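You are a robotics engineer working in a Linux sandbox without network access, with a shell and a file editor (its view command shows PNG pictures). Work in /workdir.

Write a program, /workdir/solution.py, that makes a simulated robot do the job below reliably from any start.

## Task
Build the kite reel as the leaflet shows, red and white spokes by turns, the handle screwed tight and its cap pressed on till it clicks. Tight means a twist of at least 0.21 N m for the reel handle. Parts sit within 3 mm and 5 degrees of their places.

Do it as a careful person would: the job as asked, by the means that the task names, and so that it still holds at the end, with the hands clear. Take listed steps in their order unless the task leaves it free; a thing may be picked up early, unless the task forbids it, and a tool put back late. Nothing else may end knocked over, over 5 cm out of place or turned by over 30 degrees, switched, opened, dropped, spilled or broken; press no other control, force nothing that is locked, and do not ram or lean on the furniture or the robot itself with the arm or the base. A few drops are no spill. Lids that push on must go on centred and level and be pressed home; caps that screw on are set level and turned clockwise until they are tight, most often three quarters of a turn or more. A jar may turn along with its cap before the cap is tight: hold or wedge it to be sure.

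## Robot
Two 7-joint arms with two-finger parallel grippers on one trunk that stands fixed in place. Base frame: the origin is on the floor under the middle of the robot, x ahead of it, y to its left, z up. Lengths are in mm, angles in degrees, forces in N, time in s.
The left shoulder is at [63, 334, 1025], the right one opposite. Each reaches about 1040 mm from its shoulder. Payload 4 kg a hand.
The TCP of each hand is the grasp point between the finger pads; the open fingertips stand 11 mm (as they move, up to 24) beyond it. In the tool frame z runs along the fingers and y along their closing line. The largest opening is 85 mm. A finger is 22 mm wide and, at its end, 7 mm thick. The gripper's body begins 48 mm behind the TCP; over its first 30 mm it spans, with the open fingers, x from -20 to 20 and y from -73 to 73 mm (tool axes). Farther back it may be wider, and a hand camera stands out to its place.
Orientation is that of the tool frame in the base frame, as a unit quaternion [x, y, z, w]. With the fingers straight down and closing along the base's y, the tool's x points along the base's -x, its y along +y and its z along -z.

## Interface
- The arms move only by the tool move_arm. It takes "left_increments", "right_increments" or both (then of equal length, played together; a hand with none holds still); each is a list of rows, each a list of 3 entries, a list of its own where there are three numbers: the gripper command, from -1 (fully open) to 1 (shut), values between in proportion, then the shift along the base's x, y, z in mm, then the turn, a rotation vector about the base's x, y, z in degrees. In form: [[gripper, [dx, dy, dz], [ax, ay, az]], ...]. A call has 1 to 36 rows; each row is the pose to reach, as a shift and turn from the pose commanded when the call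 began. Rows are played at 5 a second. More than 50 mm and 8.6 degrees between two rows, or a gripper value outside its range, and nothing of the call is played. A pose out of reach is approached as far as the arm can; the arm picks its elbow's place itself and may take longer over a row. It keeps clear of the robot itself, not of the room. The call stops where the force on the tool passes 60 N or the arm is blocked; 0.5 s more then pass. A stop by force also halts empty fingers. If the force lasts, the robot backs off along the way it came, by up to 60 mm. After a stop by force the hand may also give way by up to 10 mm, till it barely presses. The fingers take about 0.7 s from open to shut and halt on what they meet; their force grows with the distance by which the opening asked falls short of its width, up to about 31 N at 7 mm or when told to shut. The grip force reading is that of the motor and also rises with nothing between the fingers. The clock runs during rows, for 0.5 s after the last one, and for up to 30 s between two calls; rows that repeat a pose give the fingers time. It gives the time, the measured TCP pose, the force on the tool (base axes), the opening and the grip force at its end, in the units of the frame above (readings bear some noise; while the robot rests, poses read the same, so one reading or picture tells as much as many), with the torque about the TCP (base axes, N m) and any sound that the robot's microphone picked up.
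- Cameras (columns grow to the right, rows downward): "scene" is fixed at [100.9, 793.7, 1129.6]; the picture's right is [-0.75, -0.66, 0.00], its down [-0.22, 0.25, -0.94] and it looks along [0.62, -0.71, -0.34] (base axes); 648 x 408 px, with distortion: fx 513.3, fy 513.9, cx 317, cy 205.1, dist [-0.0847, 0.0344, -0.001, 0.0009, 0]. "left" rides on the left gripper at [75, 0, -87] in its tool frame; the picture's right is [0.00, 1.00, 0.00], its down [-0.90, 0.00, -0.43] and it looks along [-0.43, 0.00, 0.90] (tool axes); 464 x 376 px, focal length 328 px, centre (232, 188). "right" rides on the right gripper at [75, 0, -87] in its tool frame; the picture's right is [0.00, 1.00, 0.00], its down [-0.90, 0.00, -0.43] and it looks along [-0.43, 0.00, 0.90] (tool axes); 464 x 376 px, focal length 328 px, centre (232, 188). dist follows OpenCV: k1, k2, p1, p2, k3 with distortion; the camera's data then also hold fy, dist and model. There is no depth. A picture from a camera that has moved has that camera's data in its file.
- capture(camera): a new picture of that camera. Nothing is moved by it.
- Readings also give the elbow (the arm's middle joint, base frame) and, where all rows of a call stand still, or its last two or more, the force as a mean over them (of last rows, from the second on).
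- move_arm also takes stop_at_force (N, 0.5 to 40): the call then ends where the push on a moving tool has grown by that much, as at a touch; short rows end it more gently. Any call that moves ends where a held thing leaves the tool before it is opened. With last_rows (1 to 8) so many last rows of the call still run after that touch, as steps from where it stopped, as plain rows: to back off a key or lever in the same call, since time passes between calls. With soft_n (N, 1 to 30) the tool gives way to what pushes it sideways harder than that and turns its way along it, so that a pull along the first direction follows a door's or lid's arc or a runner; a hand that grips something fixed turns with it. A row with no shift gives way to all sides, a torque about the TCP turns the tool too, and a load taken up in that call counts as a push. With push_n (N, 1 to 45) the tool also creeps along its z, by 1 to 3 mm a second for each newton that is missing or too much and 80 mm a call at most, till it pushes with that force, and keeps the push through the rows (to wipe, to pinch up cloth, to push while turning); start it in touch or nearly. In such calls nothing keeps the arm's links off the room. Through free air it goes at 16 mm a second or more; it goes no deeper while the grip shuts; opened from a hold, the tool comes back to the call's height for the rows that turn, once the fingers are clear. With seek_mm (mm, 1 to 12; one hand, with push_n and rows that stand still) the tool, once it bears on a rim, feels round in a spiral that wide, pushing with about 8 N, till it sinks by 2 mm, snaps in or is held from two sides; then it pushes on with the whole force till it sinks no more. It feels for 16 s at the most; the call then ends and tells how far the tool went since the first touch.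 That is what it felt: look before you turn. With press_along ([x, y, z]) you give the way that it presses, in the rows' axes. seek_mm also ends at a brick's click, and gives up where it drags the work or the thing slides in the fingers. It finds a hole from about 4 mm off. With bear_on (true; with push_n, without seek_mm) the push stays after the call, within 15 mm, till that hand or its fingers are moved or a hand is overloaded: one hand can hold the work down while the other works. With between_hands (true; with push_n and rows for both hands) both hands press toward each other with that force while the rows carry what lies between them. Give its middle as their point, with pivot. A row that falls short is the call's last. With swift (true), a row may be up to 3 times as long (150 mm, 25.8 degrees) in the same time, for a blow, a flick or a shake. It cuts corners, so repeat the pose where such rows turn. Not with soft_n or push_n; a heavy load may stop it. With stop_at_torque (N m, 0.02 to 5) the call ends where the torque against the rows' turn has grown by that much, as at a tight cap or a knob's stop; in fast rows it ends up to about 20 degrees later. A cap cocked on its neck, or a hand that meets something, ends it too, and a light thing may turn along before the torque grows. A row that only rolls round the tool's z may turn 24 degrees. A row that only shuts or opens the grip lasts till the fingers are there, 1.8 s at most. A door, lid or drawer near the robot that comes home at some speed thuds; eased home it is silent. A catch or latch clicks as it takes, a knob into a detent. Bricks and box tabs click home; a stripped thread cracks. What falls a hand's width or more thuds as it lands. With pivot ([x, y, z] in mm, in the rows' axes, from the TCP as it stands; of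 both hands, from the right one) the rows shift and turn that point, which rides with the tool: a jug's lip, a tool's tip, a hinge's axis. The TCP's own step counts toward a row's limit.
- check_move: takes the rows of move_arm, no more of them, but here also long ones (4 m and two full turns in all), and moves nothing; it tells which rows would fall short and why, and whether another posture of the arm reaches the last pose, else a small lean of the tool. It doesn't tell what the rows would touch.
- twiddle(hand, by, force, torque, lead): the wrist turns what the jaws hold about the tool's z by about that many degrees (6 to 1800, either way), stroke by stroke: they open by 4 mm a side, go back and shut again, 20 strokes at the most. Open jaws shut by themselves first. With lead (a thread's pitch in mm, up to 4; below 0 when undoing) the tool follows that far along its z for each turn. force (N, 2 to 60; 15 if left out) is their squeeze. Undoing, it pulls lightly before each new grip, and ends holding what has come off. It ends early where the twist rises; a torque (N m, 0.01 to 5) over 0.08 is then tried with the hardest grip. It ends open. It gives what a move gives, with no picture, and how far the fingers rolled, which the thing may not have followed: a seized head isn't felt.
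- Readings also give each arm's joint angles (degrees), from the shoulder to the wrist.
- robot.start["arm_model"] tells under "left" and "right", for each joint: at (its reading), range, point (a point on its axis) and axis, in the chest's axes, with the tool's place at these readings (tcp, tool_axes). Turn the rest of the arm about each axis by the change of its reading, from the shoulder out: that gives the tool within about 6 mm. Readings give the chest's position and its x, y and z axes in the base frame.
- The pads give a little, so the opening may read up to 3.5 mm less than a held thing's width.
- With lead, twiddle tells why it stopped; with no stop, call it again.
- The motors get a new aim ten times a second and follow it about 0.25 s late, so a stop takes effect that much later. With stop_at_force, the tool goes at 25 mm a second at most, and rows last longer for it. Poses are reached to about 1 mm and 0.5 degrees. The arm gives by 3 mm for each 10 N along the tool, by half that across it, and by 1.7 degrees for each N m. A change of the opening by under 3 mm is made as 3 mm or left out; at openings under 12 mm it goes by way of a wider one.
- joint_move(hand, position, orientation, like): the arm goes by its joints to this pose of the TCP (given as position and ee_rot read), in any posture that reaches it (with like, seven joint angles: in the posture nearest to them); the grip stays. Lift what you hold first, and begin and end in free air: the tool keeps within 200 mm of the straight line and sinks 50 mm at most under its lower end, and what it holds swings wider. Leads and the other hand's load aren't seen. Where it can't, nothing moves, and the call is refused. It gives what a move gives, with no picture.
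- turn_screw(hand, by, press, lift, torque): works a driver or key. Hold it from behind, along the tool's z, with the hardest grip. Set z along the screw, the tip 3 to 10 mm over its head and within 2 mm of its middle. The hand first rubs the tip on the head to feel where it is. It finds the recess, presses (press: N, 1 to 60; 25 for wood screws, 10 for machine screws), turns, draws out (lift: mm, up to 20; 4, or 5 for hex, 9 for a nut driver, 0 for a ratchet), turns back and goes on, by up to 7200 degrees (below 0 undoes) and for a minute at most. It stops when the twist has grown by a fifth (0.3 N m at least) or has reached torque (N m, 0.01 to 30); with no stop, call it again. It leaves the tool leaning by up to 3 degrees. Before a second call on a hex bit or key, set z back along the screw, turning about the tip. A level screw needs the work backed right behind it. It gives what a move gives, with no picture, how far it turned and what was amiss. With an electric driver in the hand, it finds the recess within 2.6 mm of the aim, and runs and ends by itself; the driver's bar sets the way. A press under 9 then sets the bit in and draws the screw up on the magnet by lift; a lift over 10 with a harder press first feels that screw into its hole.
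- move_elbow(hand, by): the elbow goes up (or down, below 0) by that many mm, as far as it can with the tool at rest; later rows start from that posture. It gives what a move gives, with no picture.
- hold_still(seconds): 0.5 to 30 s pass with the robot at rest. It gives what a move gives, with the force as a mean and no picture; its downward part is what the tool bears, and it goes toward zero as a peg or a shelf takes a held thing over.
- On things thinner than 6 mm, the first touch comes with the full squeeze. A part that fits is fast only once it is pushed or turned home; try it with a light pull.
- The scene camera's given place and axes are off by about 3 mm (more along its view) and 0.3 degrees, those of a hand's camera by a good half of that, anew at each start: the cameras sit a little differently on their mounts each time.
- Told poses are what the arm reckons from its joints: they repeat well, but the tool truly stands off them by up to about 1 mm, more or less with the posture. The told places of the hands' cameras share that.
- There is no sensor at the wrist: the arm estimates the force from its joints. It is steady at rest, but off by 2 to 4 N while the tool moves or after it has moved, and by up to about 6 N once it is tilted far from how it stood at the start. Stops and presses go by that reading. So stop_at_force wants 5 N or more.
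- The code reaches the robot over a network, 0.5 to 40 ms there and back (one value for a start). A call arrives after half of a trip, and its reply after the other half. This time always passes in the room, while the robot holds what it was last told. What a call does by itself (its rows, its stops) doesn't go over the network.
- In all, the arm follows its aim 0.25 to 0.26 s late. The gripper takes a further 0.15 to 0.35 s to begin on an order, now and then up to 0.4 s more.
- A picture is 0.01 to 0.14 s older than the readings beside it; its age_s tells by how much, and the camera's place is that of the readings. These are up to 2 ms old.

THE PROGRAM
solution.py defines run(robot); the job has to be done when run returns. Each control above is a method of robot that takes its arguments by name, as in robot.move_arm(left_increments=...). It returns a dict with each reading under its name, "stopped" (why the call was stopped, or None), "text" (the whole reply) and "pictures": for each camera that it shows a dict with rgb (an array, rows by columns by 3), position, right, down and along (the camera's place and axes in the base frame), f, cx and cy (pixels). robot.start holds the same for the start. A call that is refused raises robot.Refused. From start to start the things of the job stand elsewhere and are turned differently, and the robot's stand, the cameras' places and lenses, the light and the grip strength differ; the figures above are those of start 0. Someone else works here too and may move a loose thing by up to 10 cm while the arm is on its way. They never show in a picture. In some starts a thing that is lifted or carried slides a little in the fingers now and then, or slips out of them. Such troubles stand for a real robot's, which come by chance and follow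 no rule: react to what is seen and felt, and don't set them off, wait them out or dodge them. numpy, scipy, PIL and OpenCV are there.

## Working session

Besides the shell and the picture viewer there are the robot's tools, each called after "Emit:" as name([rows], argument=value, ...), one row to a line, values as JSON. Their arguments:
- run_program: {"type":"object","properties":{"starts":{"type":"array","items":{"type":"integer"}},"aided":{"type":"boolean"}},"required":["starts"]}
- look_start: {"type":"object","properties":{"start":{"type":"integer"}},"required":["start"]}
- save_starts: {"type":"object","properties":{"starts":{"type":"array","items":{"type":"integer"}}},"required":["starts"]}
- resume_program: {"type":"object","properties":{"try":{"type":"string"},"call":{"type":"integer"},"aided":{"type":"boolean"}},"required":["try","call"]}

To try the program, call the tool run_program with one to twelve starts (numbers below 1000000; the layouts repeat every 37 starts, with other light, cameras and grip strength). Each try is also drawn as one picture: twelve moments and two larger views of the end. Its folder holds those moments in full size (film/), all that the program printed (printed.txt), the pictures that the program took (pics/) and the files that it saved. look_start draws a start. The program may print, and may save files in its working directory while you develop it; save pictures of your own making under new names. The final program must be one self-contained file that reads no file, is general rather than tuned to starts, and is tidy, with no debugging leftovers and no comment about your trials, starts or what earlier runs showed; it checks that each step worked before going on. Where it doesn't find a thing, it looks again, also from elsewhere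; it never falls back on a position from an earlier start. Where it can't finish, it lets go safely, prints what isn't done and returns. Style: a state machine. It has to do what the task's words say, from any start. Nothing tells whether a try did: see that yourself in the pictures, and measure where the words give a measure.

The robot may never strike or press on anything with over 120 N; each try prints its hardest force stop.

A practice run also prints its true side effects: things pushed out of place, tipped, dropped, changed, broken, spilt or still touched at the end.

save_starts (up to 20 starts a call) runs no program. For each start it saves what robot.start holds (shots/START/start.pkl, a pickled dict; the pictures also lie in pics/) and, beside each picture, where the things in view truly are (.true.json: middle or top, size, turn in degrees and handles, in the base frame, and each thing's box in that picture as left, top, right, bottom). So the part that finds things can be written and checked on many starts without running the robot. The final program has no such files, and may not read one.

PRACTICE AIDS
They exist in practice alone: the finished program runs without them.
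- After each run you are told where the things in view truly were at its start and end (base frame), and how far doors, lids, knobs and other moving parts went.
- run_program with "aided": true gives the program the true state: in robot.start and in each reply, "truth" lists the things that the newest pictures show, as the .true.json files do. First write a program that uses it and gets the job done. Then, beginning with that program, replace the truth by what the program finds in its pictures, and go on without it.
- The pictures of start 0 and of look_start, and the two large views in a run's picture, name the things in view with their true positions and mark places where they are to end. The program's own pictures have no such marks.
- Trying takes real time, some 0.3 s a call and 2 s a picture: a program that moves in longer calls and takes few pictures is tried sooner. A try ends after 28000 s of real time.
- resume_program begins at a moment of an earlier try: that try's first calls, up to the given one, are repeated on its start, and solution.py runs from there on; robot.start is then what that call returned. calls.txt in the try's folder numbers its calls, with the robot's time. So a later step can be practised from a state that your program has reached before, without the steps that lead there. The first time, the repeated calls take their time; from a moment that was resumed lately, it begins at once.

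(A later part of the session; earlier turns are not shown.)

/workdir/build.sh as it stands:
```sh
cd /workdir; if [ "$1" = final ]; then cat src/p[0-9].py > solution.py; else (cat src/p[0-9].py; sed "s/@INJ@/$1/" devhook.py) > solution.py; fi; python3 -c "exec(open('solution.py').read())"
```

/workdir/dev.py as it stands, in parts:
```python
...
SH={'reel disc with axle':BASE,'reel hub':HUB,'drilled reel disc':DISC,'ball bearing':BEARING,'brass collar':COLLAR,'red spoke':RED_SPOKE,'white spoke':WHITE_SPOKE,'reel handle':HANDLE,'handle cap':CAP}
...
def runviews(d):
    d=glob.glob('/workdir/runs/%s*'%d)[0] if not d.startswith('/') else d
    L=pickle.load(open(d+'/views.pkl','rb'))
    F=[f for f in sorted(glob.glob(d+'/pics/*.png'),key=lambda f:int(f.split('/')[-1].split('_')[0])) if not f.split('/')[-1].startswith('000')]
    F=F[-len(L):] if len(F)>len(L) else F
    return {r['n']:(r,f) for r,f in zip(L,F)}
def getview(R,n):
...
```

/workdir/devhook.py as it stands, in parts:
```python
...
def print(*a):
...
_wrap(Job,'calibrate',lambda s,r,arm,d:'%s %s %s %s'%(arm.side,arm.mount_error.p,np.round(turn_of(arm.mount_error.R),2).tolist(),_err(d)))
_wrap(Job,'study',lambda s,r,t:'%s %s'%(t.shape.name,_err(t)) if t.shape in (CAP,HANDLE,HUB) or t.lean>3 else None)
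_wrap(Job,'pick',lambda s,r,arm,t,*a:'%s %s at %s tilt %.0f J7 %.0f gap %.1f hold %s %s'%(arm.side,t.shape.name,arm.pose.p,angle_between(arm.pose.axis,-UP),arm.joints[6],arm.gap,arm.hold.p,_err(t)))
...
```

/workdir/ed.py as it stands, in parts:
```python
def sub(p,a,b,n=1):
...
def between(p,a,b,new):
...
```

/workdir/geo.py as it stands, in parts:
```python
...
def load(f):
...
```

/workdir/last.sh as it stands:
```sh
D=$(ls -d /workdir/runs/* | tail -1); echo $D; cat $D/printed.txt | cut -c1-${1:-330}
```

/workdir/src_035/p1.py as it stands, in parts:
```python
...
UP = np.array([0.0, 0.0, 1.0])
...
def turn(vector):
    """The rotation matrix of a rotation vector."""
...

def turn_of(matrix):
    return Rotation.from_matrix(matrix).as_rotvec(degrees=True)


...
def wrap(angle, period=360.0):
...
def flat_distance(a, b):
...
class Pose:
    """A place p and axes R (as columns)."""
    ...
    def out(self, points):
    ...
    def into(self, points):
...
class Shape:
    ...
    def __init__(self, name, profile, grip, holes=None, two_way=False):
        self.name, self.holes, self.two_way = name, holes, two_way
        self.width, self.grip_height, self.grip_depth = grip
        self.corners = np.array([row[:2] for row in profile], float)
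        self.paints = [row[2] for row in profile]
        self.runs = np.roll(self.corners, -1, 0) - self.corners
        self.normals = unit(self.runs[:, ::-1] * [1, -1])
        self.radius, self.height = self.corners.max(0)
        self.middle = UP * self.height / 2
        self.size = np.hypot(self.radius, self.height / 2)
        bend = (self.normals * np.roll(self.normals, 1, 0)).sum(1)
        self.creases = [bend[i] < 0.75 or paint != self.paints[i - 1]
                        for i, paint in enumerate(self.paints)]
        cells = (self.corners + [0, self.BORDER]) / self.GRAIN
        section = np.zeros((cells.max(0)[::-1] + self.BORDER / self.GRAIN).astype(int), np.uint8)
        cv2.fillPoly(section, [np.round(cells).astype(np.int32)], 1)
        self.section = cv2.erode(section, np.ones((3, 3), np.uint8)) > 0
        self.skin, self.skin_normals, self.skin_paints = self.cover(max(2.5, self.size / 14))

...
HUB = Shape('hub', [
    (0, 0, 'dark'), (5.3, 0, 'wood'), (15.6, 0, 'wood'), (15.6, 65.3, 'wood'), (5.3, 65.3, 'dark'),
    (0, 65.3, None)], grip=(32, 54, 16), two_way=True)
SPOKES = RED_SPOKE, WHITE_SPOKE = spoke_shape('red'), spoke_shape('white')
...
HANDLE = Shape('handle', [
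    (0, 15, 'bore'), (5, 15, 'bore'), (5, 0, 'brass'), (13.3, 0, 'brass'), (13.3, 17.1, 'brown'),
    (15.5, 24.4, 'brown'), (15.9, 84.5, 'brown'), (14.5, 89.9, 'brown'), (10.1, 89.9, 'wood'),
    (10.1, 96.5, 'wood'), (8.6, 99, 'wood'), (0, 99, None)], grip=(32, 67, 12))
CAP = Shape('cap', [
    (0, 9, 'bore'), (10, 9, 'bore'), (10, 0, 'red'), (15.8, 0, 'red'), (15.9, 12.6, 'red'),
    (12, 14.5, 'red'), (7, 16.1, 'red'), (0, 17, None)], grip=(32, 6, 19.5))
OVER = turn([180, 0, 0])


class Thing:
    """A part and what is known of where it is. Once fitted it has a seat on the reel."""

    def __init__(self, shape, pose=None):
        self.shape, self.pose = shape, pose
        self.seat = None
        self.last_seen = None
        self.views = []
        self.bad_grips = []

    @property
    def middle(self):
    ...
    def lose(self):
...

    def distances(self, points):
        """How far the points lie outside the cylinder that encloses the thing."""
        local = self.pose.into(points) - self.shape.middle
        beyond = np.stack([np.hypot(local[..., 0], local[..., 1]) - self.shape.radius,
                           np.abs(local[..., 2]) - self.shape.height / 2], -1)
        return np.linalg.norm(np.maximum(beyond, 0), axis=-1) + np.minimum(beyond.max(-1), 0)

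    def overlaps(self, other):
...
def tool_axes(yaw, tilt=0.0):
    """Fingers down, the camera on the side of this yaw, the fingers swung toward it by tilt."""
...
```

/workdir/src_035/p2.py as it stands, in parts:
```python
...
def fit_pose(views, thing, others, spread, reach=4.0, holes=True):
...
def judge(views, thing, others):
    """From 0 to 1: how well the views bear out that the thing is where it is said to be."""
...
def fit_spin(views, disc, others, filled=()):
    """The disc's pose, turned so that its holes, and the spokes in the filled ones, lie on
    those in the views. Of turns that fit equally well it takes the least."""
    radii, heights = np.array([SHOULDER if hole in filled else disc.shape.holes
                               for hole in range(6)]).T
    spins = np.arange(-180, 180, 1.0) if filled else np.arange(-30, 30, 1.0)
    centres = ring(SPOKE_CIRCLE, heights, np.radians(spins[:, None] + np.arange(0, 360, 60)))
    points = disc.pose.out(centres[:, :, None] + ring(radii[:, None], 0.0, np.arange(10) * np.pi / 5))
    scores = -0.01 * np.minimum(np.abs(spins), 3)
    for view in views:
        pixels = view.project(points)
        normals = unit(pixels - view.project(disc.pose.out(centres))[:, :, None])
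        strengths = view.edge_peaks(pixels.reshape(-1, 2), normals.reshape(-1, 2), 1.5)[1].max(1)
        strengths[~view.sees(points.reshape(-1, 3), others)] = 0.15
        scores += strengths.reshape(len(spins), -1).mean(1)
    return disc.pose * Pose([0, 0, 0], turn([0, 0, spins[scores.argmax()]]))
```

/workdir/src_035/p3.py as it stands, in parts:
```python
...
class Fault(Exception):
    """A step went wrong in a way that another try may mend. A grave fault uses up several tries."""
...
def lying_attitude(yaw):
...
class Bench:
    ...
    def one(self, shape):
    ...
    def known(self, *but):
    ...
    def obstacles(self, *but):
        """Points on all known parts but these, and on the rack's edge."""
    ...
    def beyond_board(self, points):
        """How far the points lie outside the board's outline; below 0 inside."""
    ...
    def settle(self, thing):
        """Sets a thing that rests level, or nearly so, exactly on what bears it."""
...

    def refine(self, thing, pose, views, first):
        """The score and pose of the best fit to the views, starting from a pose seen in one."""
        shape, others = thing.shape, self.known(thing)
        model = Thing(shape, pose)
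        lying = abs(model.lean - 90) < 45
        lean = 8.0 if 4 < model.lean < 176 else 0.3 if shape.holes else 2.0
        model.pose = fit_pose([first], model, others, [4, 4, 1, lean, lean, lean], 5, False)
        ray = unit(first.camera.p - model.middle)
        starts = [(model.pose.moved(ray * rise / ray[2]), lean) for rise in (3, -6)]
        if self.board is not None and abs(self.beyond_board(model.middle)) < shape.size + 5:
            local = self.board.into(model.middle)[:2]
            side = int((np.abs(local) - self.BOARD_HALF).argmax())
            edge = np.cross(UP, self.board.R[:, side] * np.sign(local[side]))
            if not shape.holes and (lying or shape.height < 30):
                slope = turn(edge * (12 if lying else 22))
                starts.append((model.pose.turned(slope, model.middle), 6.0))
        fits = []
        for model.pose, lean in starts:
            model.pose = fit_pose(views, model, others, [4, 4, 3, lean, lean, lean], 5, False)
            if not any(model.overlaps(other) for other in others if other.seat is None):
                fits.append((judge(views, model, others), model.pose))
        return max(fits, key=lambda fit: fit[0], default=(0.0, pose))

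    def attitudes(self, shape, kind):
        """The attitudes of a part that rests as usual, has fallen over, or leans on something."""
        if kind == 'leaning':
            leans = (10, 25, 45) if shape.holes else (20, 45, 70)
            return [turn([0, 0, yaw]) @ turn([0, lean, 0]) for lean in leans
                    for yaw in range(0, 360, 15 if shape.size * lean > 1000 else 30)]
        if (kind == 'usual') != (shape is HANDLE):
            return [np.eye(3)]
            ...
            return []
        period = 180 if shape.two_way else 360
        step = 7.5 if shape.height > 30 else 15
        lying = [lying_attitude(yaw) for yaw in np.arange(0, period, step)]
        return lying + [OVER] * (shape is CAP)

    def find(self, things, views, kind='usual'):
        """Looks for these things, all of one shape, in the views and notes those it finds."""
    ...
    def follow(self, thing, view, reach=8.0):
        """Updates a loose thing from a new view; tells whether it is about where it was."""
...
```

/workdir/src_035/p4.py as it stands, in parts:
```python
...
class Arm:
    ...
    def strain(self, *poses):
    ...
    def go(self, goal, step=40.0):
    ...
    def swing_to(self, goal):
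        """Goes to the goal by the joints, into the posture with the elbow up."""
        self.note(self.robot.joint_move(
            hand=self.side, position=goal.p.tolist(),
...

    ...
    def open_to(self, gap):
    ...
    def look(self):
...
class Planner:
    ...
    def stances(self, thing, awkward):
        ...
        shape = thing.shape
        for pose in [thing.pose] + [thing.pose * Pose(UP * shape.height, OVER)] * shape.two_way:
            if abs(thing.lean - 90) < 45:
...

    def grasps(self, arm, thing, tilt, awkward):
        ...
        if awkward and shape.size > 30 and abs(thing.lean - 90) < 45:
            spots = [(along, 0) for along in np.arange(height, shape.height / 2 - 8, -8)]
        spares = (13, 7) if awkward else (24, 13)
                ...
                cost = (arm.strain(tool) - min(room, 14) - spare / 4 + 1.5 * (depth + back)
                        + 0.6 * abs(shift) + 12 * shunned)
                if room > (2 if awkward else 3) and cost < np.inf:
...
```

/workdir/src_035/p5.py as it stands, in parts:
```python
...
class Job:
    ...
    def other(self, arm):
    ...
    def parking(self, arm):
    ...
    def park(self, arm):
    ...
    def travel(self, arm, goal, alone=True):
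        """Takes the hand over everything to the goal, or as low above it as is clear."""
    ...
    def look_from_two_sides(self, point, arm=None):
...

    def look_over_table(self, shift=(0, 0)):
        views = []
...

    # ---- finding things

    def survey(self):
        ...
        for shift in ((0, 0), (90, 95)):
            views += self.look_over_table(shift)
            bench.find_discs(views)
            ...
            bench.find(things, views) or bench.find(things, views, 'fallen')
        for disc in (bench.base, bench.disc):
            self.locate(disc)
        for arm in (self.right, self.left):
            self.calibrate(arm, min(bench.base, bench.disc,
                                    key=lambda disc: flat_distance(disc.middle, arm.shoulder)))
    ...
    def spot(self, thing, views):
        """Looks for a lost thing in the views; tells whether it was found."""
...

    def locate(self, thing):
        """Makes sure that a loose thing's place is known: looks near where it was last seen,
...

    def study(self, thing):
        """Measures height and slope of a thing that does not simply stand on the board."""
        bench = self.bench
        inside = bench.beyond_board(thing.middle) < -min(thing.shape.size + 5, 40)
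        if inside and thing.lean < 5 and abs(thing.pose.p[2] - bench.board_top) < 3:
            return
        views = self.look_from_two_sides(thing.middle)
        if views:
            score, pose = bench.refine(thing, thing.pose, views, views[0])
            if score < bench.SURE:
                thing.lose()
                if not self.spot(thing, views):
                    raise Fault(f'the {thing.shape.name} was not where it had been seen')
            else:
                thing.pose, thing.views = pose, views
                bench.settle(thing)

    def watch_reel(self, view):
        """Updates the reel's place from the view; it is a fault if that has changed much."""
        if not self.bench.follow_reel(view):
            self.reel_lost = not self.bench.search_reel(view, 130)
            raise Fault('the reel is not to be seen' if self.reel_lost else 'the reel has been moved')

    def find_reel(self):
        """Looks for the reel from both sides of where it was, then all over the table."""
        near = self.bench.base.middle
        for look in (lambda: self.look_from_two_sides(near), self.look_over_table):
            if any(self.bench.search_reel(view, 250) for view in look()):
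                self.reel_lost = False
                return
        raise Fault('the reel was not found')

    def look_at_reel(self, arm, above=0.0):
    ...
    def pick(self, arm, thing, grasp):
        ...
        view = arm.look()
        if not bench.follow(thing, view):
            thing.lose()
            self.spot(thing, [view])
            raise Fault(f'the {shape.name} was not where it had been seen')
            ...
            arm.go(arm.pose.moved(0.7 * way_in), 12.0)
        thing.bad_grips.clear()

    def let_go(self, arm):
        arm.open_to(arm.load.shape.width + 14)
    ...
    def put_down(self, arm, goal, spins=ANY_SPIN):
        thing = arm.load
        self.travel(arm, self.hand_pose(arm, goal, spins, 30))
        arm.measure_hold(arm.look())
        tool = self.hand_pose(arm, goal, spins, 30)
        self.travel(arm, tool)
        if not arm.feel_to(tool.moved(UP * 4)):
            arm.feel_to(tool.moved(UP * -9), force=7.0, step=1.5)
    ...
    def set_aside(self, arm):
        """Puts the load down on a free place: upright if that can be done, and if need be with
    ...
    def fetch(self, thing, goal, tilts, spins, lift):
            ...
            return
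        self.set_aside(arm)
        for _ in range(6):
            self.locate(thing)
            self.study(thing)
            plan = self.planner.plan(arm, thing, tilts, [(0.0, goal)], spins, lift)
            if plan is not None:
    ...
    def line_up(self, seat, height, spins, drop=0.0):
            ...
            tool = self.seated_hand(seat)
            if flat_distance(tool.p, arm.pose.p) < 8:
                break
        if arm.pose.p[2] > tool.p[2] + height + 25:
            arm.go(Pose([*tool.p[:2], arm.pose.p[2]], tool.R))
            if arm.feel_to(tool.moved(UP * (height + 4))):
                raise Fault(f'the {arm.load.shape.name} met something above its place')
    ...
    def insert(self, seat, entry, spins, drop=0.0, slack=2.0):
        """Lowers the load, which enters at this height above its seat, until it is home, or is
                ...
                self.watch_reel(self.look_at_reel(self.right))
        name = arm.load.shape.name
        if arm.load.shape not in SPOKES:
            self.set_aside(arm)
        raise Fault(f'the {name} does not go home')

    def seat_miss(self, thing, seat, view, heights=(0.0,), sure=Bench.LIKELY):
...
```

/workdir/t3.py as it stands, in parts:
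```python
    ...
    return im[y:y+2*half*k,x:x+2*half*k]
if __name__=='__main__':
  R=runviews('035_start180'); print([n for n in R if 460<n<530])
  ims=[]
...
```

View /workdir/v/a.png

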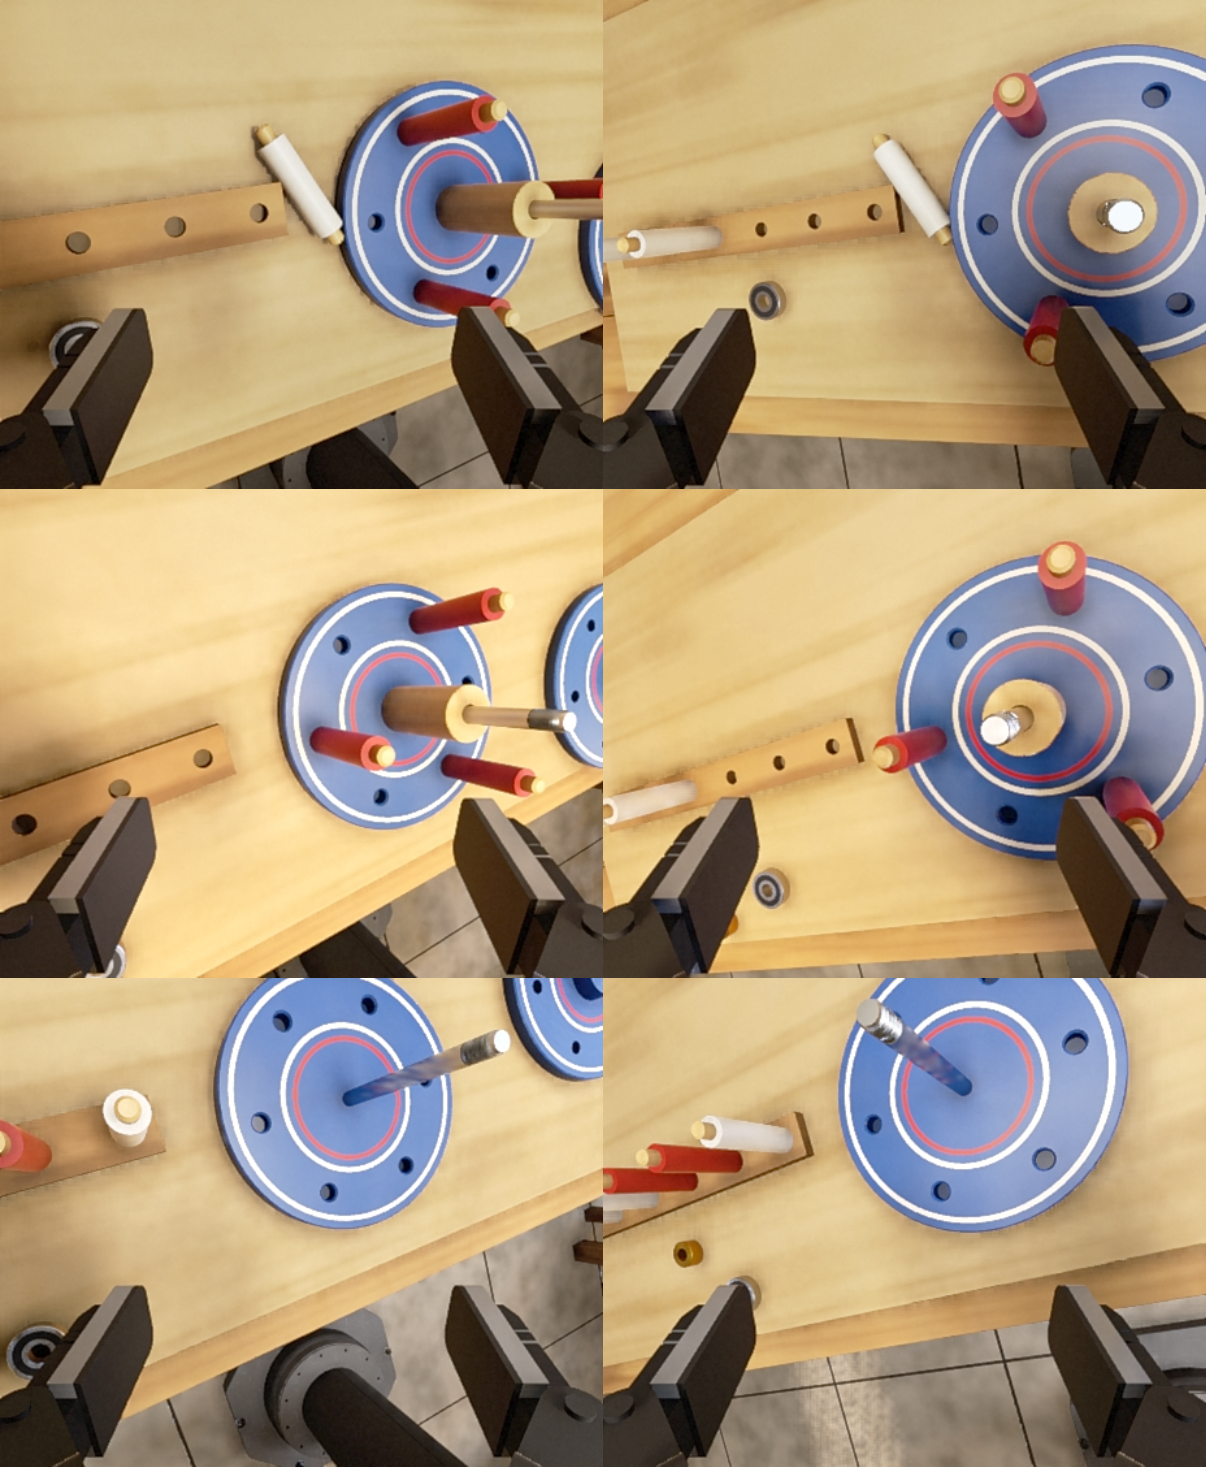

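View /workdir/runs/035_start174/film.png

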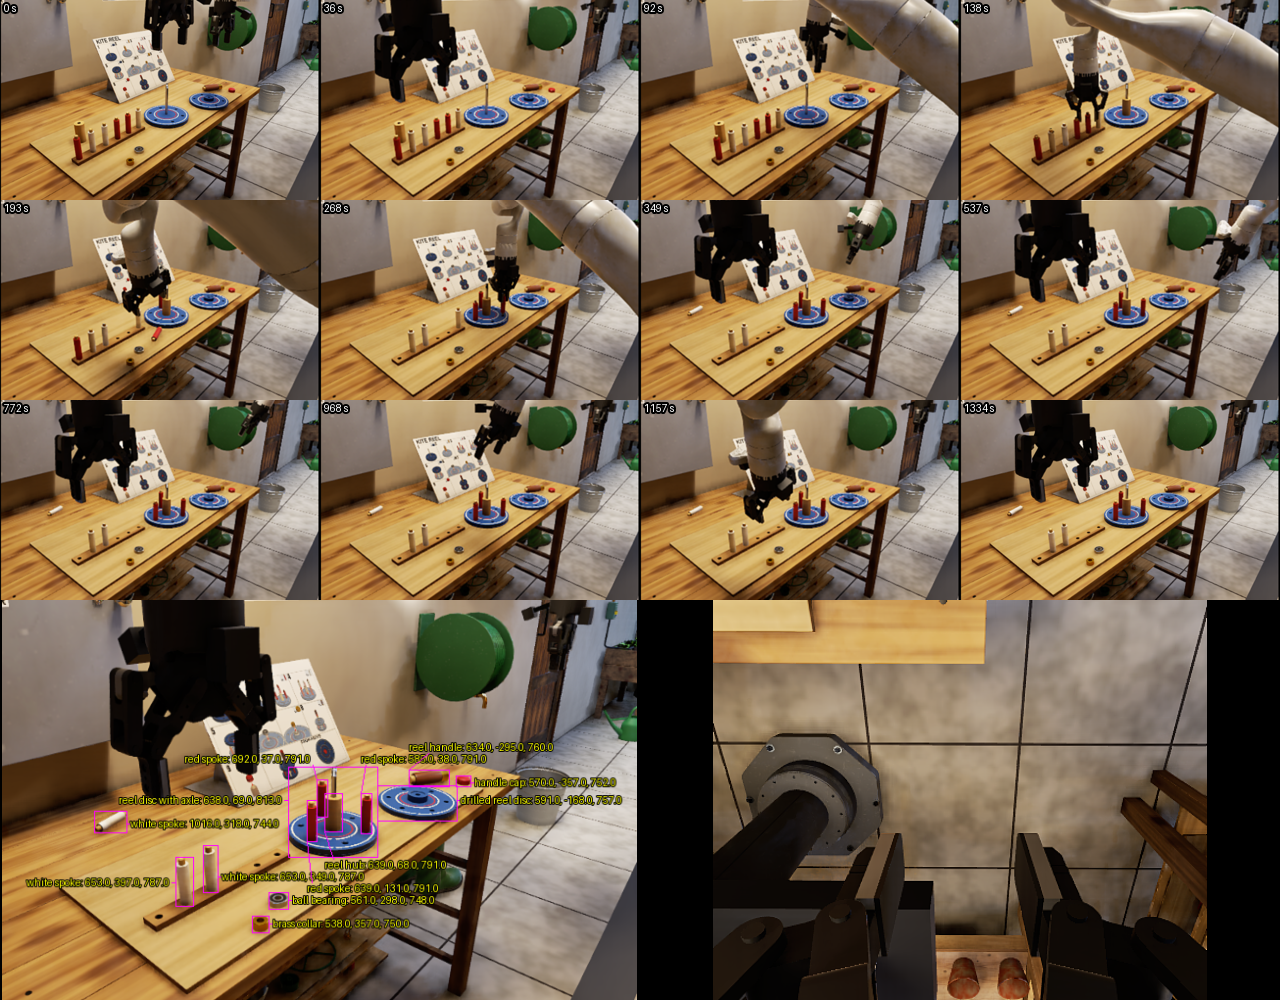

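```bash
cd /workdir && cat > spots.py <<'E'
# replays the logged searches for lost things
exec(open('dev.py').read())
import os,re
def cases(pats,maxper=7):
  for pat in pats:
    for d in sorted(glob.glob('runs/'+pat)):
        f=d+'/log.txt' if os.path.exists(d+'/log.txt') else d+'/printed.txt'
        if not os.path.exists(d+'/views.pkl'): continue
        R=runviews(d.split('/')[1]); prev=0; k=0; seen=set()
        for line in open(f):
            m=re.match(r'\s+#(\d+) (\w+) ?(.*)',line) or re.match(r'== .* #(\d+)()()',line)
            if not m: continue
            n=int(m[1])
            if m[2]=='spot':
                ns=[x for x in R if prev<x<=n][-6:] or [max(x for x in R if x<=n)]
                name=re.match(r'[a-z ]+?(?= err| lost| \[)',m[3])[0]
                key=(name,tuple(np.round(R[ns[-1]][0]['tool'][0],-1)))
                if key not in seen and k<maxper and n in R: yield d[5:],n,name,R,ns; k+=1
                seen.add(key)
            if m[2] not in('joint_move','travel','left','right','at','stopped'): prev=n
def setup(R,ns,name):
    V=[getview(R,x) for x in ns]; b=V[-1][1]; views=[v for v,_ in V]
    L=[t for t in b.things if t.shape.name==name]
    T={tuple(x['centre']):x for v in views for x in v.rec['truth'] if SH.get(x['name']) is L[0].shape}
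    t=next((t for t in L if t.pose is None),None)
    if t is None:
        t=min([t for t in L if t.seat is None] or L,key=lambda t:np.linalg.norm(t.middle-views[-1].tool.p)); t.pose=t.seat=None
    T=[x for x in T.values() if all(np.linalg.norm(o.middle-x['centre'])>6 for o in L if o.pose is not None)]
    return b,t,views,T
if __name__=='__main__':
  for d,n,name,R,ns in cases(sys.argv[1:]):
    b,t,views,T=setup(R,ns,name); out=[]
    if t.shape.holes: continue
    b.SURE=0.25
    for kind in ('usual','fallen','leaning'):
        t.pose=None
        if b.find([t],views,kind):
            e=min([np.linalg.norm(t.middle-x['centre']) for x in T]+[999])
            out.append('%s %.2f e%.0f l%.0f'%(kind[0],judge(t.views,t,b.known(t)),e,t.lean)+(str(t.middle.round()) if e>8 else ''))
    print(d,n,name,len(views),[(x['centre'],x['tilt']) for x in T],'|',' ; '.join(out),flush=True)
E
(python3 spots.py '033_*' '032_*' > /tmp/s1.txt 2>&1 &); python3 spots.py '035_*' > /tmp/s2.txt 2>&1; sleep 20; cat /tmp/s1.txt /tmp/s2.txt | sed 's/_start/_/; s/\.0//g' | cut -c1-200
```

```text
033_104 111 red spoke 2 [([652, 351, 787], 0)] | u 0.80 e1 l0 ; l 0.65 e4 l6
033_104 236 ball bearing 2 [([628, 164, 840], 0)] | u 0.94 e1 l0 ; f 0.42 e2 l102 ; l 0.95 e1 l0
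033_104 276 brass collar 2 [([553, 349, 750], 0)] | u 0.75 e1 l0 ; f 0.40 e5 l90 ; l 0.69 e2 l0
033_104 290 brass collar 2 [([560, 324, 750], 0)] | u 0.77 e0 l0 ; f 0.46 e5 l105 ; l 0.61 e2 l0
033_104 335 handle 2 [([387, -555, 16], 90)] | 
033_104 395 handle 2 [([387, -555, 16], 90)] | 
033_104 755 handle 2 [([387, -555, 16], 90)] | 
033_107 195 white spoke 2 [([1101, 313, 744], 90)] | l 0.35 e515 l42[595. 409. 770.]
033_107 698 white spoke 2 [([1101, 313, 744], 90)] | f 0.28 e718 l82[403. 479. 758.] ; l 0.33 e660 l78[462. 478. 760.]
033_107 704 white spoke 2 [([1101, 313, 744], 90)] | f 0.20 e617 l90[484. 309. 744.] ; l 0.39 e519 l20[593. 412. 778.]
033_109 89 red spoke 2 [([643, 303, 788], 16)] | u 0.31 e5 l8 ; l 0.48 e3 l13
033_109 149 red spoke 2 [([643, 303, 788], 16)] | l 0.81 e1 l15
033_75 121 red spoke 2 [([590, 373, 753], 90)] | u 0.32 e196 l0[638. 189. 802.] ; f 0.51 e1 l90 ; l 0.49 e218 l19[640. 163. 786.]
033_75 129 red spoke 1 [([590, 373, 753], 90)] | l 0.28 e212 l22[651. 173. 793.]
033_75 136 red spoke 2 [([590, 373, 753], 90)] | f 0.40 e12 l86[591. 379. 743.] ; l 0.27 e298 l10[691.  96. 795.]
033_75 175 red spoke 2 [([594, 373, 753], 90)] | f 0.27 e3 l90 ; l 0.44 e4 l78
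033_75 353 ball bearing 1 [([595, 481, 748], 0)] | u 0.34 e10 l1[593. 487. 740.] ; f 0.22 e17 l90[603. 470. 759.] ; l 0.22 e3 l0
033_75 359 ball bearing 2 [([595, 481, 748], 0)] | u 0.81 e1 l0 ; f 0.40 e3 l98 ; l 0.78 e2 l22
033_77 69 hub 2 [([621, 139, 791], 0)] | u 0.88 e2 l0 ; f 0.33 e219 l92[622. 354. 751.] ; l 0.33 e22 l40[618. 118. 797.]
033_77 225 ball bearing 1 [([588, 262, 748], 0)] | u 0.69 e2 l0 ; f 0.77 e153 l90[482. 373. 759.] ; l 0.82 e2 l0
033_77 242 ball bearing 2 [([606, 213, 748], 0)] | u 0.92 e2 l0 ; f 0.41 e131 l80[563. 133. 843.] ; l 0.99 e2 l17
033_77 255 ball bearing 2 [([606, 213, 748], 0)] | u 0.63 e2 l0 ; f 0.55 e204 l90[407. 165. 750.] ; l 0.97 e6 l22
033_78 76 red spoke 2 [([831, 173, 753], 90)] | 
033_81 78 red spoke 2 [([675, 148, 768], 90)] | f 0.74 e1 l90 ; l 0.30 e232 l18[653. 378. 776.]
033_81 141 red spoke 2 [([621, 288, 753], 90)] | f 0.73 e1 l90 ; l 0.58 e6 l81
033_82 243 ball bearing 2 [([635, 223, 748], 0)] | u 0.56 e3 l0 ; f 0.44 e60 l91[601. 178. 767.] ; l 0.99 e3 l17
033_85 74 red spoke 2 [([725, 250, 753], 90)] | f 0.51 e3 l90 ; l 0.37 e10 l61[726. 253. 762.]
033_85 143 red spoke 2 [([588, 14, 760], 104)] | f 0.59 e8 l77[587.  10. 753.] ; l 0.72 e2 l74
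033_85 172 red spoke 2 [([545, -9, 786], 180)] | u 0.88 e1 l0 ; l 0.40 e14 l24[551. -22. 787.]
033_85 403 handle 2 [([556, -49, 759], 90)] | u 0.75 e1 l90 ; l 0.64 e2 l90
033_85 535 cap 2 [([563, -204, 752], 0)] | u 0.90 e1 l0 ; f 0.37 e1 l180 ; l 0.89 e1 l0
033_86 59 hub 2 [([692, 265, 759], 90)] | u 0.42 e158 l4[656. 419. 769.] ; f 0.61 e1 l90 ; l 0.55 e248 l70[646. 509. 759.]
033_87 64 hub 2 [([606, 177, 791], 0)] | u 0.85 e1 l0 ; l 0.62 e184 l50[603. 360. 769.]
033_87 121 red spoke 2 [([609, 211, 762], 72)] | f 0.29 e13 l90[611. 220. 753.] ; l 0.77 e1 l71
033_87 144 red spoke 2 [([609, 211, 762], 72)] | f 0.73 e2 l108 ; l 0.78 e1 l71
033_87 171 red spoke 1 [([581, 279, 753], 90)] | f 0.71 e2 l90 ; l 0.67 e1 l90
033_87 212 red spoke 2 [([571, 226, 753], 90)] | f 0.73 e2 l90 ; l 0.68 e1 l90
033_87 395 handle 2 [([608, -238, 760], 90)] | u 0.81 e2 l90 ; l 0.81 e2 l90
033_87 415 handle 2 [([537, -64, 760], 90)] | u 0.82 e2 l90 ; f 0.26 e23 l3[540. -66. 783.] ; l 0.64 e5 l85
033_90 105 red spoke 2 [([691, 274, 753], 90)] | f 0.47 e1 l90 ; l 0.39 e4 l74
033_90 187 red spoke 2 [([283, 711, 9], 90)] | l 0.12 e982 l0[638. 227. 786.]
032_47 277 handle 2 [([599, -282, 760], 90)] | u 0.69 e1 l90 ; l 0.52 e1 l83
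032_51 235 brass collar 2 [([538, 345, 750], 0)] | u 0.82 e2 l0 ; f 0.39 e5 l90 ; l 0.75 e4 l18
032_51 283 handle 2 [([700, -266, 760], 90)] | u 0.74 e1 l90 ; l 0.57 e4 l85
032_52 256 handle 2 [([767, -18, 760], 90)] | u 0.76 e0 l90 ; l 0.75 e0 l90
032_56 268 handle 2 [([714, -279, 760], 90)] | u 0.71 e2 l90 ; l 0.27 e8 l72[ 716. -284.  766.]
032_59 257 handle 2 [([641, -248, 760], 90)] | u 0.81 e1 l90 ; l 0.73 e1 l90
032_62 266 handle 2 [([711, -226, 760], 90)] | u 0.73 e0 l90 ; l 0.73 e0 l90
032_67 170 white spoke 2 [([559, 411, 753], 90)] | u 0.15 e246 l0[605. 172. 786.] ; f 0.53 e2 l90 ; l 0.61 e307 l43[678. 130. 786.]
035_153 58 hub 2 [([729, 340, 759], 90)] | u 0.26 e70 l2[664. 364. 768.] ; f 0.70 e1 l90 ; l 0.53 e253 l74[639. 576. 774.]
035_153 80 hub 2 [([580, 310, 759], 90)] | u 0.19 e139 l0[461. 382. 768.] ; f 0.61 e1 l90 ; l 0.59 e134 l70[467. 381. 769.]
035_153 135 red spoke 2 [([719, 213, 753], 90)] | f 0.64 e1 l90 ; l 0.63 e1 l90
035_153 156 red spoke 2 [([711, 217, 753], 90)] | f 0.57 e2 l90 ; l 0.42 e3 l83
035_153 185 red spoke 1 [([592, 331, 753], 90)] | f 0.87 e1 l90 ; l 0.79 e2 l90
035_153 301 white spoke 2 [([655, 392, 787], 0)] | u 0.76 e1 l0 ; l 0.76 e1 l0
035_165 119 red spoke 2 [([572, 428, 753], 90)] | f 0.70 e1 l90 ; l 0.66 e2 l90
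035_165 217 white spoke 2 [([628, 368, 756], 96)] | f 0.73 e1 l84 ; l 0.73 e2 l85
035_165 351 handle 2 [([671, -234, 760], 90)] | u 0.75 e0 l90
035_165 491 cap 2 [([591, -213, 752], 0)] | u 0.88 e1 l0 ; f 0.29 e8 l96[ 589. -209.  758.] ; l 0.88 e1 l0
035_169 125 red spoke 2 [([596, 533, 753], 90)] | f 0.60 e2 l90 ; l 0.41 e2 l79
035_169 183 white spoke 2 [([700, 175, 768], 90)] | u 0.30 e113 l0[614. 110. 802.] ; f 0.73 e2 l90 ; l 0.69 e2 l90
035_172 121 red spoke 2 [([583, 293, 753], 90)] | u 0.30 e178 l0[634. 129. 801.] ; f 0.75 e1 l90 ; l 0.76 e199 l14[639. 105. 786.]
035_172 129 red spoke 1 [([583, 293, 753], 90)] | l 0.58 e184 l6[638. 121. 790.]
035_172 205 white spoke 2 [([699, -58, 753], 90)] | f 0.77 e1 l90 ; l 0.35 e4 l78
035_172 339 white spoke 2 [([722, 72, 768], 90), ([641, 55, 794], 162), ([760, 52, 791], 0)] | f 0.70 e2 l90 ; l 0.71 e1 l90
035_172 400 red spoke 2 [([583, 293, 753], 90), ([744, 3, 791], 33)] | l 0.60 e1 l31
035_172 469 red spoke 2 [([583, 293, 753], 90)] | f 0.58 e1 l90
035_172 530 red spoke 2 [([761, -9, 791], 0), ([654, -10, 791], 0)] | u 0.15 e12 l0[658.  -5. 802.] ; l 0.26 e71 l22[667.  59. 795.]
035_174 104 red spoke 2 [([577, 197, 753], 90)] | f 0.71 e1 l90 ; l 0.70 e1 l90
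035_174 182 white spoke 2 [([1016, 318, 744], 90)] | l 0.60 e558 l39[593. -44. 779.]
035_174 190 white spoke 2 [([1016, 318, 744], 90)] | u 0.23 e717 l0[397. -43. 777.] ; f 0.29 e673 l85[383.  89. 753.] ; l 0.41 e674 l46[389.  75. 777.]
035_174 196 white spoke 2 [([1016, 318, 744], 90)] | u 0.26 e703 l2[419. -51. 785.] ; f 0.32 e698 l90[351. 106. 744.] ; l 0.32 e655 l45[412.  66. 777.]
035_174 220 white spoke 2 [([1016, 318, 744], 90)] | f 0.33 e812 l103[280. -24. 753.] ; l 0.39 e999 l73[ 305. -434.  764.]
035_174 226 white spoke 2 [([1016, 318, 744], 90)] | f 0.34 e730 l91[368. -18. 753.] ; l 0.32 e809 l45[302. -61. 768.]
035_174 250 white spoke 2 [([1016, 318, 744], 90)] | f 0.37 e658 l92[455. -27. 753.] ; l 0.37 e820 l44[284. -52. 777.]
035_175 192 white spoke 2 [([316, 231, 9], 90)] | f 0.41 e852 l90[675.  21. 753.] ; l 0.60 e870 l39[677.  14. 770.]
035_175 197 white spoke 2 [([316, 231, 9], 90)] | u 0.26 e856 l1[497. -78. 786.] ; f 0.31 e845 l102[ 442. -167.  744.] ; l 0.43 e875 l19[717. 186. 786.]
035_175 201 white spoke 1 [([316, 231, 9], 90)] | f 0.19 e838 l90[667. 174. 768.] ; l 0.32 e842 l36[659. 225. 778.]
035_175 209 white spoke 2 [([316, 231, 9], 90)] | f 0.45 e824 l90[588.   5. 753.] ; l 0.46 e818 l47[580. 322. 777.]
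035_175 214 white spoke 2 [([316, 231, 9], 90)] | l 0.32 e835 l54[412. -76. 779.]
035_175 220 white spoke 2 [([316, 231, 9], 90)] | 
035_175 277 white spoke 2 [([316, 231, 9], 90)] | u 0.37 e825 l5[566. 409. 775.] ; f 0.42 e775 l103[486. 114. 756.] ; l 0.46 e802 l28[496. 270. 790.]
035_177 159 white spoke 2 [([268, 331, 9], 90)] | u 0.27 e852 l0[612. 391. 786.] ; f 0.30 e909 l85[703.  96. 771.] ; l 0.74 e921 l47[699. 117. 795.]
035_177 164 white spoke 2 [([268, 331, 9], 90)] | f 0.39 e888 l106[491. -98. 754.] ; l 0.26 e904 l21[698. 163. 786.]
035_177 170 white spoke 2 [([268, 331, 9], 90)] | l 0.69 e909 l7[691. 144. 792.]
035_177 178 white spoke 1 [([268, 331, 9], 90)] | l 0.42 e900 l48[669. 152. 795.]
035_177 185 white spoke 2 [([268, 331, 9], 90)] | f 0.27 e865 l90[578.  17. 753.] ; l 0.28 e904 l22[700. 163. 786.]
035_179 65 hub 2 [([562, 227, 759], 90)] | u 09 e141 l0[659. 327. 777.] ; f 0.72 e1 l90 ; l 0.45 e237 l46[473.   9. 779.]
035_179 187 white spoke 2 [([667, 227, 753], 90)] | f 0.72 e1 l90 ; l 0.53 e3 l83
035_179 198 white spoke 2 [([667, 227, 753], 90)] | u 0.37 e200 l1[661. 425. 776.] ; f 0.65 e2 l90 ; l 0.62 e203 l19[661. 428. 777.]
035_180 59 hub 2 [([714, 246, 759], 90)] | u 0.19 e66 l0[657. 275. 777.] ; f 0.57 e2 l90 ; l 0.39 e245 l67[582.  39. 759.]
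035_180 298 handle 2 [([616, -214, 760], 90)] | u 0.81 e1 l90 ; l 0.53 e2 l82
035_180 472 cap 2 [([620, 104, 851], 86)] | u 0.15 e7 l0 ; f 0.58 e2 l101 ; l 0.71 e3 l78
035_182 144 white spoke 2 [([653, 255, 787], 0)] | u 0.79 e2 l0 ; f 0.38 e269 l92[607.  -6. 743.] ; l 0.63 e9 l13[649. 247. 787.]
035_182 264 brass collar 2 [([621, 182, 842], 0)] | u 0.70 e1 l0 ; f 0.28 e0 l84 ; l 0.70 e1 l0
035_182 296 handle 2 [([606, -229, 760], 90)] | u 0.74 e1 l90 ; l 0.42 e1 l80
035_182 436 cap 2 [([579, -100, 752], 0)] | u 0.92 e1 l0 ; f 0.40 e1 l180 ; l 0.92 e1 l0
035_184 63 hub 2 [([563, 233, 776], 0)] | u 0.79 e1 l0 ; f 0.29 e164 l103[425. 318. 751.] ; l 0.58 e10 l19[558. 225. 779.]
035_184 78 hub 2 [([375, 50, 15], 90)] | u 0.26 e818 l0[671.  24. 777.] ; f 0.40 e797 l92[675. -10. 751.] ; l 0.42 e752 l61[419. -34. 761.]
035_184 101 hub 2 [([375, 50, 15], 90)] | u 0.32 e907 l4[656. 471. 768.] ; f 0.61 e988 l95[577. 667. 760.] ; l 0.63 e999 l41[732. 630. 769.]
035_184 104 hub 1 [([375, 50, 15], 90)] | f 0.59 e999 l90[637. 700. 751.] ; l 0.71 e945 l84[570. 589. 766.]
035_184 128 hub 2 [([375, 50, 15], 90)] | f 0.31 e999 l86[591. 767. 744.] ; l 0.31 e999 l86[704. 675. 759.]
035_184 161 hub 2 [([375, 50, 15], 90)] | u 0.36 e873 l6[650. 375. 777.] ; f 0.35 e994 l98[576. 685. 752.] ; l 0.30 e999 l74[518. 718. 761.]
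035_184 167 hub 2 [([375, 50, 15], 90)] | u 0.29 e883 l1[657. 419. 766.] ; f 0.42 e916 l97[575. 566. 745.] ; l 0.26 e999 l69[588. 725. 762.]
```

```bash
cd /workdir && python3 - <<'E'
from ed import *
# phantoms
sub('src/p1.py','''        self.bad_grips = []
''','''        self.bad_grips = []
        self.false_finds = []
''')
sub('src/p1.py','''    def distances(self, points):
        """How far the points lie outside the cylinder''','''    def refute(self):
        """A closer look has shown that the thing is not there."""
        self.false_finds.append(self.middle)
        self.lose()

    def distances(self, points):
        """How far the points lie outside the cylinder''')
sub('src/p3.py','''    def refine(self, thing, pose, views, first):''','''    def could_rest(self, model, thing):
        """Whether the thing could stay like the model: clear of the others, over the table, and
        either level or leaning on something."""
        if any(model.overlaps(other) for other in self.known(thing)):
            return False
        if self.board is None:
            return True
        size = model.shape.size
        return self.board.into(model.middle)[0] > -self.BOARD_HALF[0] - 45 and (
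            size < 30 or abs(wrap(model.lean, 90)) < 12 or abs(self.beyond_board(model.middle)) < size
            or model.distances(self.obstacles(thing)).min() < 6)

    def refine(self, thing, pose, views, first):''')
sub('src/p3.py','''        fits = []
        for model.pose, lean in starts:
            model.pose = fit_pose(views, model, others, [4, 4, 3, lean, lean, lean], 5, False)
            if not any(model.overlaps(other) for other in others if other.seat is None):
                fits.append((judge(views, model, others), model.pose))
''','''        if shape is CAP:
            starts += [(start * shape.flip, lean) for start, lean in starts]
        fits = []
        for model.pose, lean in starts:
            model.pose = fit_pose(views, model, others, [4, 4, 3, lean, lean, lean], 5, False)
            if self.could_rest(model, thing):
                doubts = sum(flat_distance(model.middle, false) < 15 for false in thing.false_finds)
                fits.append((judge(views, model, others) - 0.2 * doubts, model.pose))
''')
sub('src/p1.py','''        self.middle = UP * self.height / 2
''','''        self.middle = UP * self.height / 2
        self.flip = Pose(UP * self.height, OVER)
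''')
sub('src/p1.py','''OVER = turn([180, 0, 0])


class Thing''','''

class Thing''')
sub('src/p1.py','''def turn_of(matrix):''','''OVER = turn([180, 0, 0])


def turn_of(matrix):''')
sub('src/p4.py','thing.pose * Pose(UP * shape.height, OVER)]','thing.pose * shape.flip]')
sub('src/p3.py',"        return lying + [OVER] * (shape is CAP)\n","        return lying\n")
sub('src/p3.py','''        period = 180 if shape.two_way else 360
        step = 7.5 if shape.height > 30 else 15
        lying = [lying_attitude(yaw) for yaw in np.arange(0, period, step)]
        return lying
''','''        period, step = 180 if shape.two_way else 360, 7.5 if shape.height > 30 else 15
        return [lying_attitude(yaw) for yaw in np.arange(0, period, step)]
''')
# spin
sub('src/p2.py',"    spins = np.arange(-180, 180, 1.0) if filled else np.arange(-30, 30, 1.0)\n","    spins = np.arange(-30, 30, 1.0)\n")
# grips near the ends
sub('src/p4.py',"spots = [(along, 0) for along in np.arange(height, shape.height / 2 - 8, -8)]","spots = [(along, 0) for along in np.arange(height + 16, shape.height / 2 - 8, -8)]")
sub('src/p4.py',"+ 0.6 * abs(shift) + 12 * shunned)","+ 0.6 * abs(shift) + 0.5 * max(along - height, 0) + 12 * shunned)")
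# searching
between('src/p5.py','    def look_over_table(self','    # ---- finding things','''    def look_over_table(self, dx=0, dy=0, tilt=25):
        views = []
        for arm, ys in ((self.right, (-420, -230, -40)), (self.left, (160, 360, 560))):
            poses = [Pose([565 + dx, y + dy, self.bench.board_top + 276], tool_axes(0, tilt))
                     for y in ys]
            poses = [pose for pose in poses if arm.strain(pose) < np.inf]
            if arm.load is not None or not poses:
                continue
            if self.bench.board is None:
                arm.swing_to(poses[0])
            else:
                self.park(self.other(arm))
                self.travel(arm, poses[0])
            arm.open_to(arm.OPEN)
            for pose in poses:
                arm.go(pose)
                views.append(arm.look())
            arm.go(self.parking(arm))
        return views

''')
sub('src/p5.py','views += self.look_over_table(shift)','views += self.look_over_table(*shift)')
between('src/p5.py','    def locate(self, thing):','    def watch_reel(','''    def study(self, thing):
        """Measures height and slope of a thing that does not simply stand on the board. Tells
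        whether it is there."""
        bench = self.bench
        inside = bench.beyond_board(thing.middle) < -min(thing.shape.size + 5, 40)
        if inside and thing.lean < 5 and abs(thing.pose.p[2] - bench.board_top) < 3:
            return True
        views = self.look_from_two_sides(thing.middle)
        if not views:
            return True
        score, pose = bench.refine(thing, thing.pose, views, views[0])
        if score < bench.SURE:
            thing.refute()
            return self.spot(thing, views)
        thing.pose, thing.views = pose, views
        bench.settle(thing)
        return True

    def locate(self, thing):
        """Makes sure where a loose thing is: looks where it was last seen, then all over the table."""
        if thing.pose is not None and self.study(thing):
            return
        looks = [functools.partial(self.look_over_table, *where)
                 for where in ((0, 0, 25), (90, 95, 25), (110, -60, 45))]
        if thing.last_seen is not None:
            near = np.array([*thing.last_seen[:2], self.bench.board_top + 20])
            looks.insert(0, functools.partial(self.look_from_two_sides, near))
        if not any(self.spot(thing, look()) and self.study(thing) for look in looks):
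            thing.false_finds.clear()
            raise Fault(f'the {thing.shape.name} was not found', gravity=5)

''')
sub('src/p5.py','''            self.locate(thing)
            self.study(thing)
''','''            self.locate(thing)
''')
sub('src/p5.py','''        for disc in (bench.base, bench.disc):
            self.locate(disc)
''','''        for disc in (bench.base, bench.disc):
            if disc.pose is None:
                self.locate(disc)
''')
sub('src/p5.py','''            self.set_aside(arm)
            self.locate(base)
''','''            self.set_aside(arm)
            if base.pose is None:
                self.locate(base)
''')
sub('src/p5.py','''        if not bench.follow(thing, view):
            thing.lose()
''','''        if not bench.follow(thing, view):
            thing.refute()
''')
sub('src/p5.py','''        thing.bad_grips.clear()
''','''        thing.bad_grips.clear()
        thing.false_finds.clear()
''')
sub('src/p5.py','''            if flat_distance(tool.p, arm.pose.p) < 8:
                break
''','''            if flat_distance(tool.p, arm.pose.p) < 8:
                break
        else:
            raise Fault(f'the {arm.load.shape.name} could not be lined up')
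''')
sub('src/p5.py','''        name = arm.load.shape.name
        if arm.load.shape not in SPOKES:
            self.set_aside(arm)
        raise Fault(f'the {name} does not go home')
''','''        thing = arm.load
        if thing.shape not in SPOKES:
            self.set_aside(arm)
            thing.lose()
        raise Fault(f'the {thing.shape.name} does not go home', gravity=2)
''')
sub('devhook.py',"if t.shape in (CAP,HANDLE,HUB) or t.lean>3 else None)","if t.pose is None or t.shape in (CAP,HANDLE,HUB) or t.lean>3 else None)")
E
sh build.sh
cat > t6.py <<'E'
exec(open('spots.py').read().split("\nif __name__")[0])
for d,n,name,R,ns in cases(sys.argv[1:],4):
    b,t,views,T=setup(R,ns,name); out=''
    if t.shape.holes: continue
    for kind in ('usual','fallen','leaning'):
        if b.find([t],views,kind):
            e=min([np.linalg.norm(t.middle-x['centre']) for x in T]+[999])
            out='%s %.2f e%.0f l%.0f'%(kind[0],judge(t.views,t,b.known(t)),e,t.lean)+(str(t.middle.round()) if e>8 else ''); break
    if not out or e>3 or name=='cap': print(d,n,name,len(views),[(x['centre'],x['tilt']) for x in T],'|',out,flush=True)
if '035_*' in sys.argv:
  R=runviews('035_start180')
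  for ns in ([475,477],[521],[524]):
    V=[getview(R,x) for x in ns]; b=V[-1][1]; t=b.one(CAP); views=[v for v,_ in V]
    s,p=b.refine(t,t.pose,views,views[0]); print(ns,t.lean,t.pose.axis,'->',s,Thing(CAP,p).lean,p.axis)
E
(python3 t6.py '033_*' '032_*' > /tmp/s1.txt 2>&1 &); python3 t6.py '035_*' > /tmp/s2.txt 2>&1; sleep 10; cat /tmp/s1.txt /tmp/s2.txt | sed 's/_start/_/; s/\.0\b//g' | cut -c1-200
```

```text
033_107 195 white spoke 2 [([1101, 313, 744], 90)] | 
033_107 698 white spoke 2 [([1101, 313, 744], 90)] | 
033_107 704 white spoke 2 [([1101, 313, 744], 90)] | 
033_109 89 red spoke 2 [([643, 303, 788], 16)] | l 0.48 e3 l13
033_75 129 red spoke 1 [([590, 373, 753], 90)] | 
033_75 136 red spoke 2 [([590, 373, 753], 90)] | 
033_78 76 red spoke 2 [([831, 173, 753], 90)] | 
033_85 143 red spoke 2 [([588, 14, 760], 104)] | f 0.59 e8 l77[587.  10. 753.]
033_90 187 red spoke 2 [([283, 711, 9], 90)] | 
035_165 491 cap 2 [([591, -213, 752], 0)] | u 0.88 e1 l0
035_172 121 red spoke 2 [([583, 293, 753], 90)] | u 0.24 e167 l0[631. 141. 801.]
035_172 129 red spoke 1 [([583, 293, 753], 90)] | 
035_174 182 white spoke 2 [([1016, 318, 744], 90)] | l 0.51 e567 l40[589. -54. 770.]
035_174 190 white spoke 2 [([1016, 318, 744], 90)] | 
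035_174 196 white spoke 2 [([1016, 318, 744], 90)] | 
035_175 192 white spoke 2 [([316, 231, 9], 90)] | f 0.41 e852 l90[675.  21. 753.]
035_175 197 white spoke 2 [([316, 231, 9], 90)] | l 0.43 e875 l19[717. 186. 786.]
035_175 201 white spoke 1 [([316, 231, 9], 90)] | 
035_175 209 white spoke 2 [([316, 231, 9], 90)] | f 0.45 e824 l90[588.   5. 753.]
035_177 159 white spoke 2 [([268, 331, 9], 90)] | l 0.74 e921 l47[699. 117. 795.]
035_177 164 white spoke 2 [([268, 331, 9], 90)] | 
035_177 170 white spoke 2 [([268, 331, 9], 90)] | 
035_177 178 white spoke 1 [([268, 331, 9], 90)] | 
035_180 472 cap 2 [([620, 104, 851], 86)] | f 0.60 e3 l67
035_182 436 cap 2 [([579, -100, 752], 0)] | u 0.92 e1 l0
035_184 78 hub 2 [([375, 50, 15], 90)] | 
035_184 101 hub 2 [([375, 50, 15], 90)] | f 0.61 e988 l95[577. 667. 760.]
035_184 104 hub 1 [([375, 50, 15], 90)] | f 0.59 e999 l90[637. 700. 751.]
[475, 477] 100.69174763956748 [-0.65 -0.73 -0.19] -> 0.7118598902431034 85.98333007593068 [0.62 0.78 0.07]
[521] 1.1867800708285117e-17 [ 0. -0.  1.] -> 0.7618683059748701 2.468848278079112 [-0.02  0.04  1.  ]
[524] 0.004700357051790818 [0. 0. 1.] -> 0.7613299155233231 3.641778492067176 [-0.06  0.    1.  ]
```

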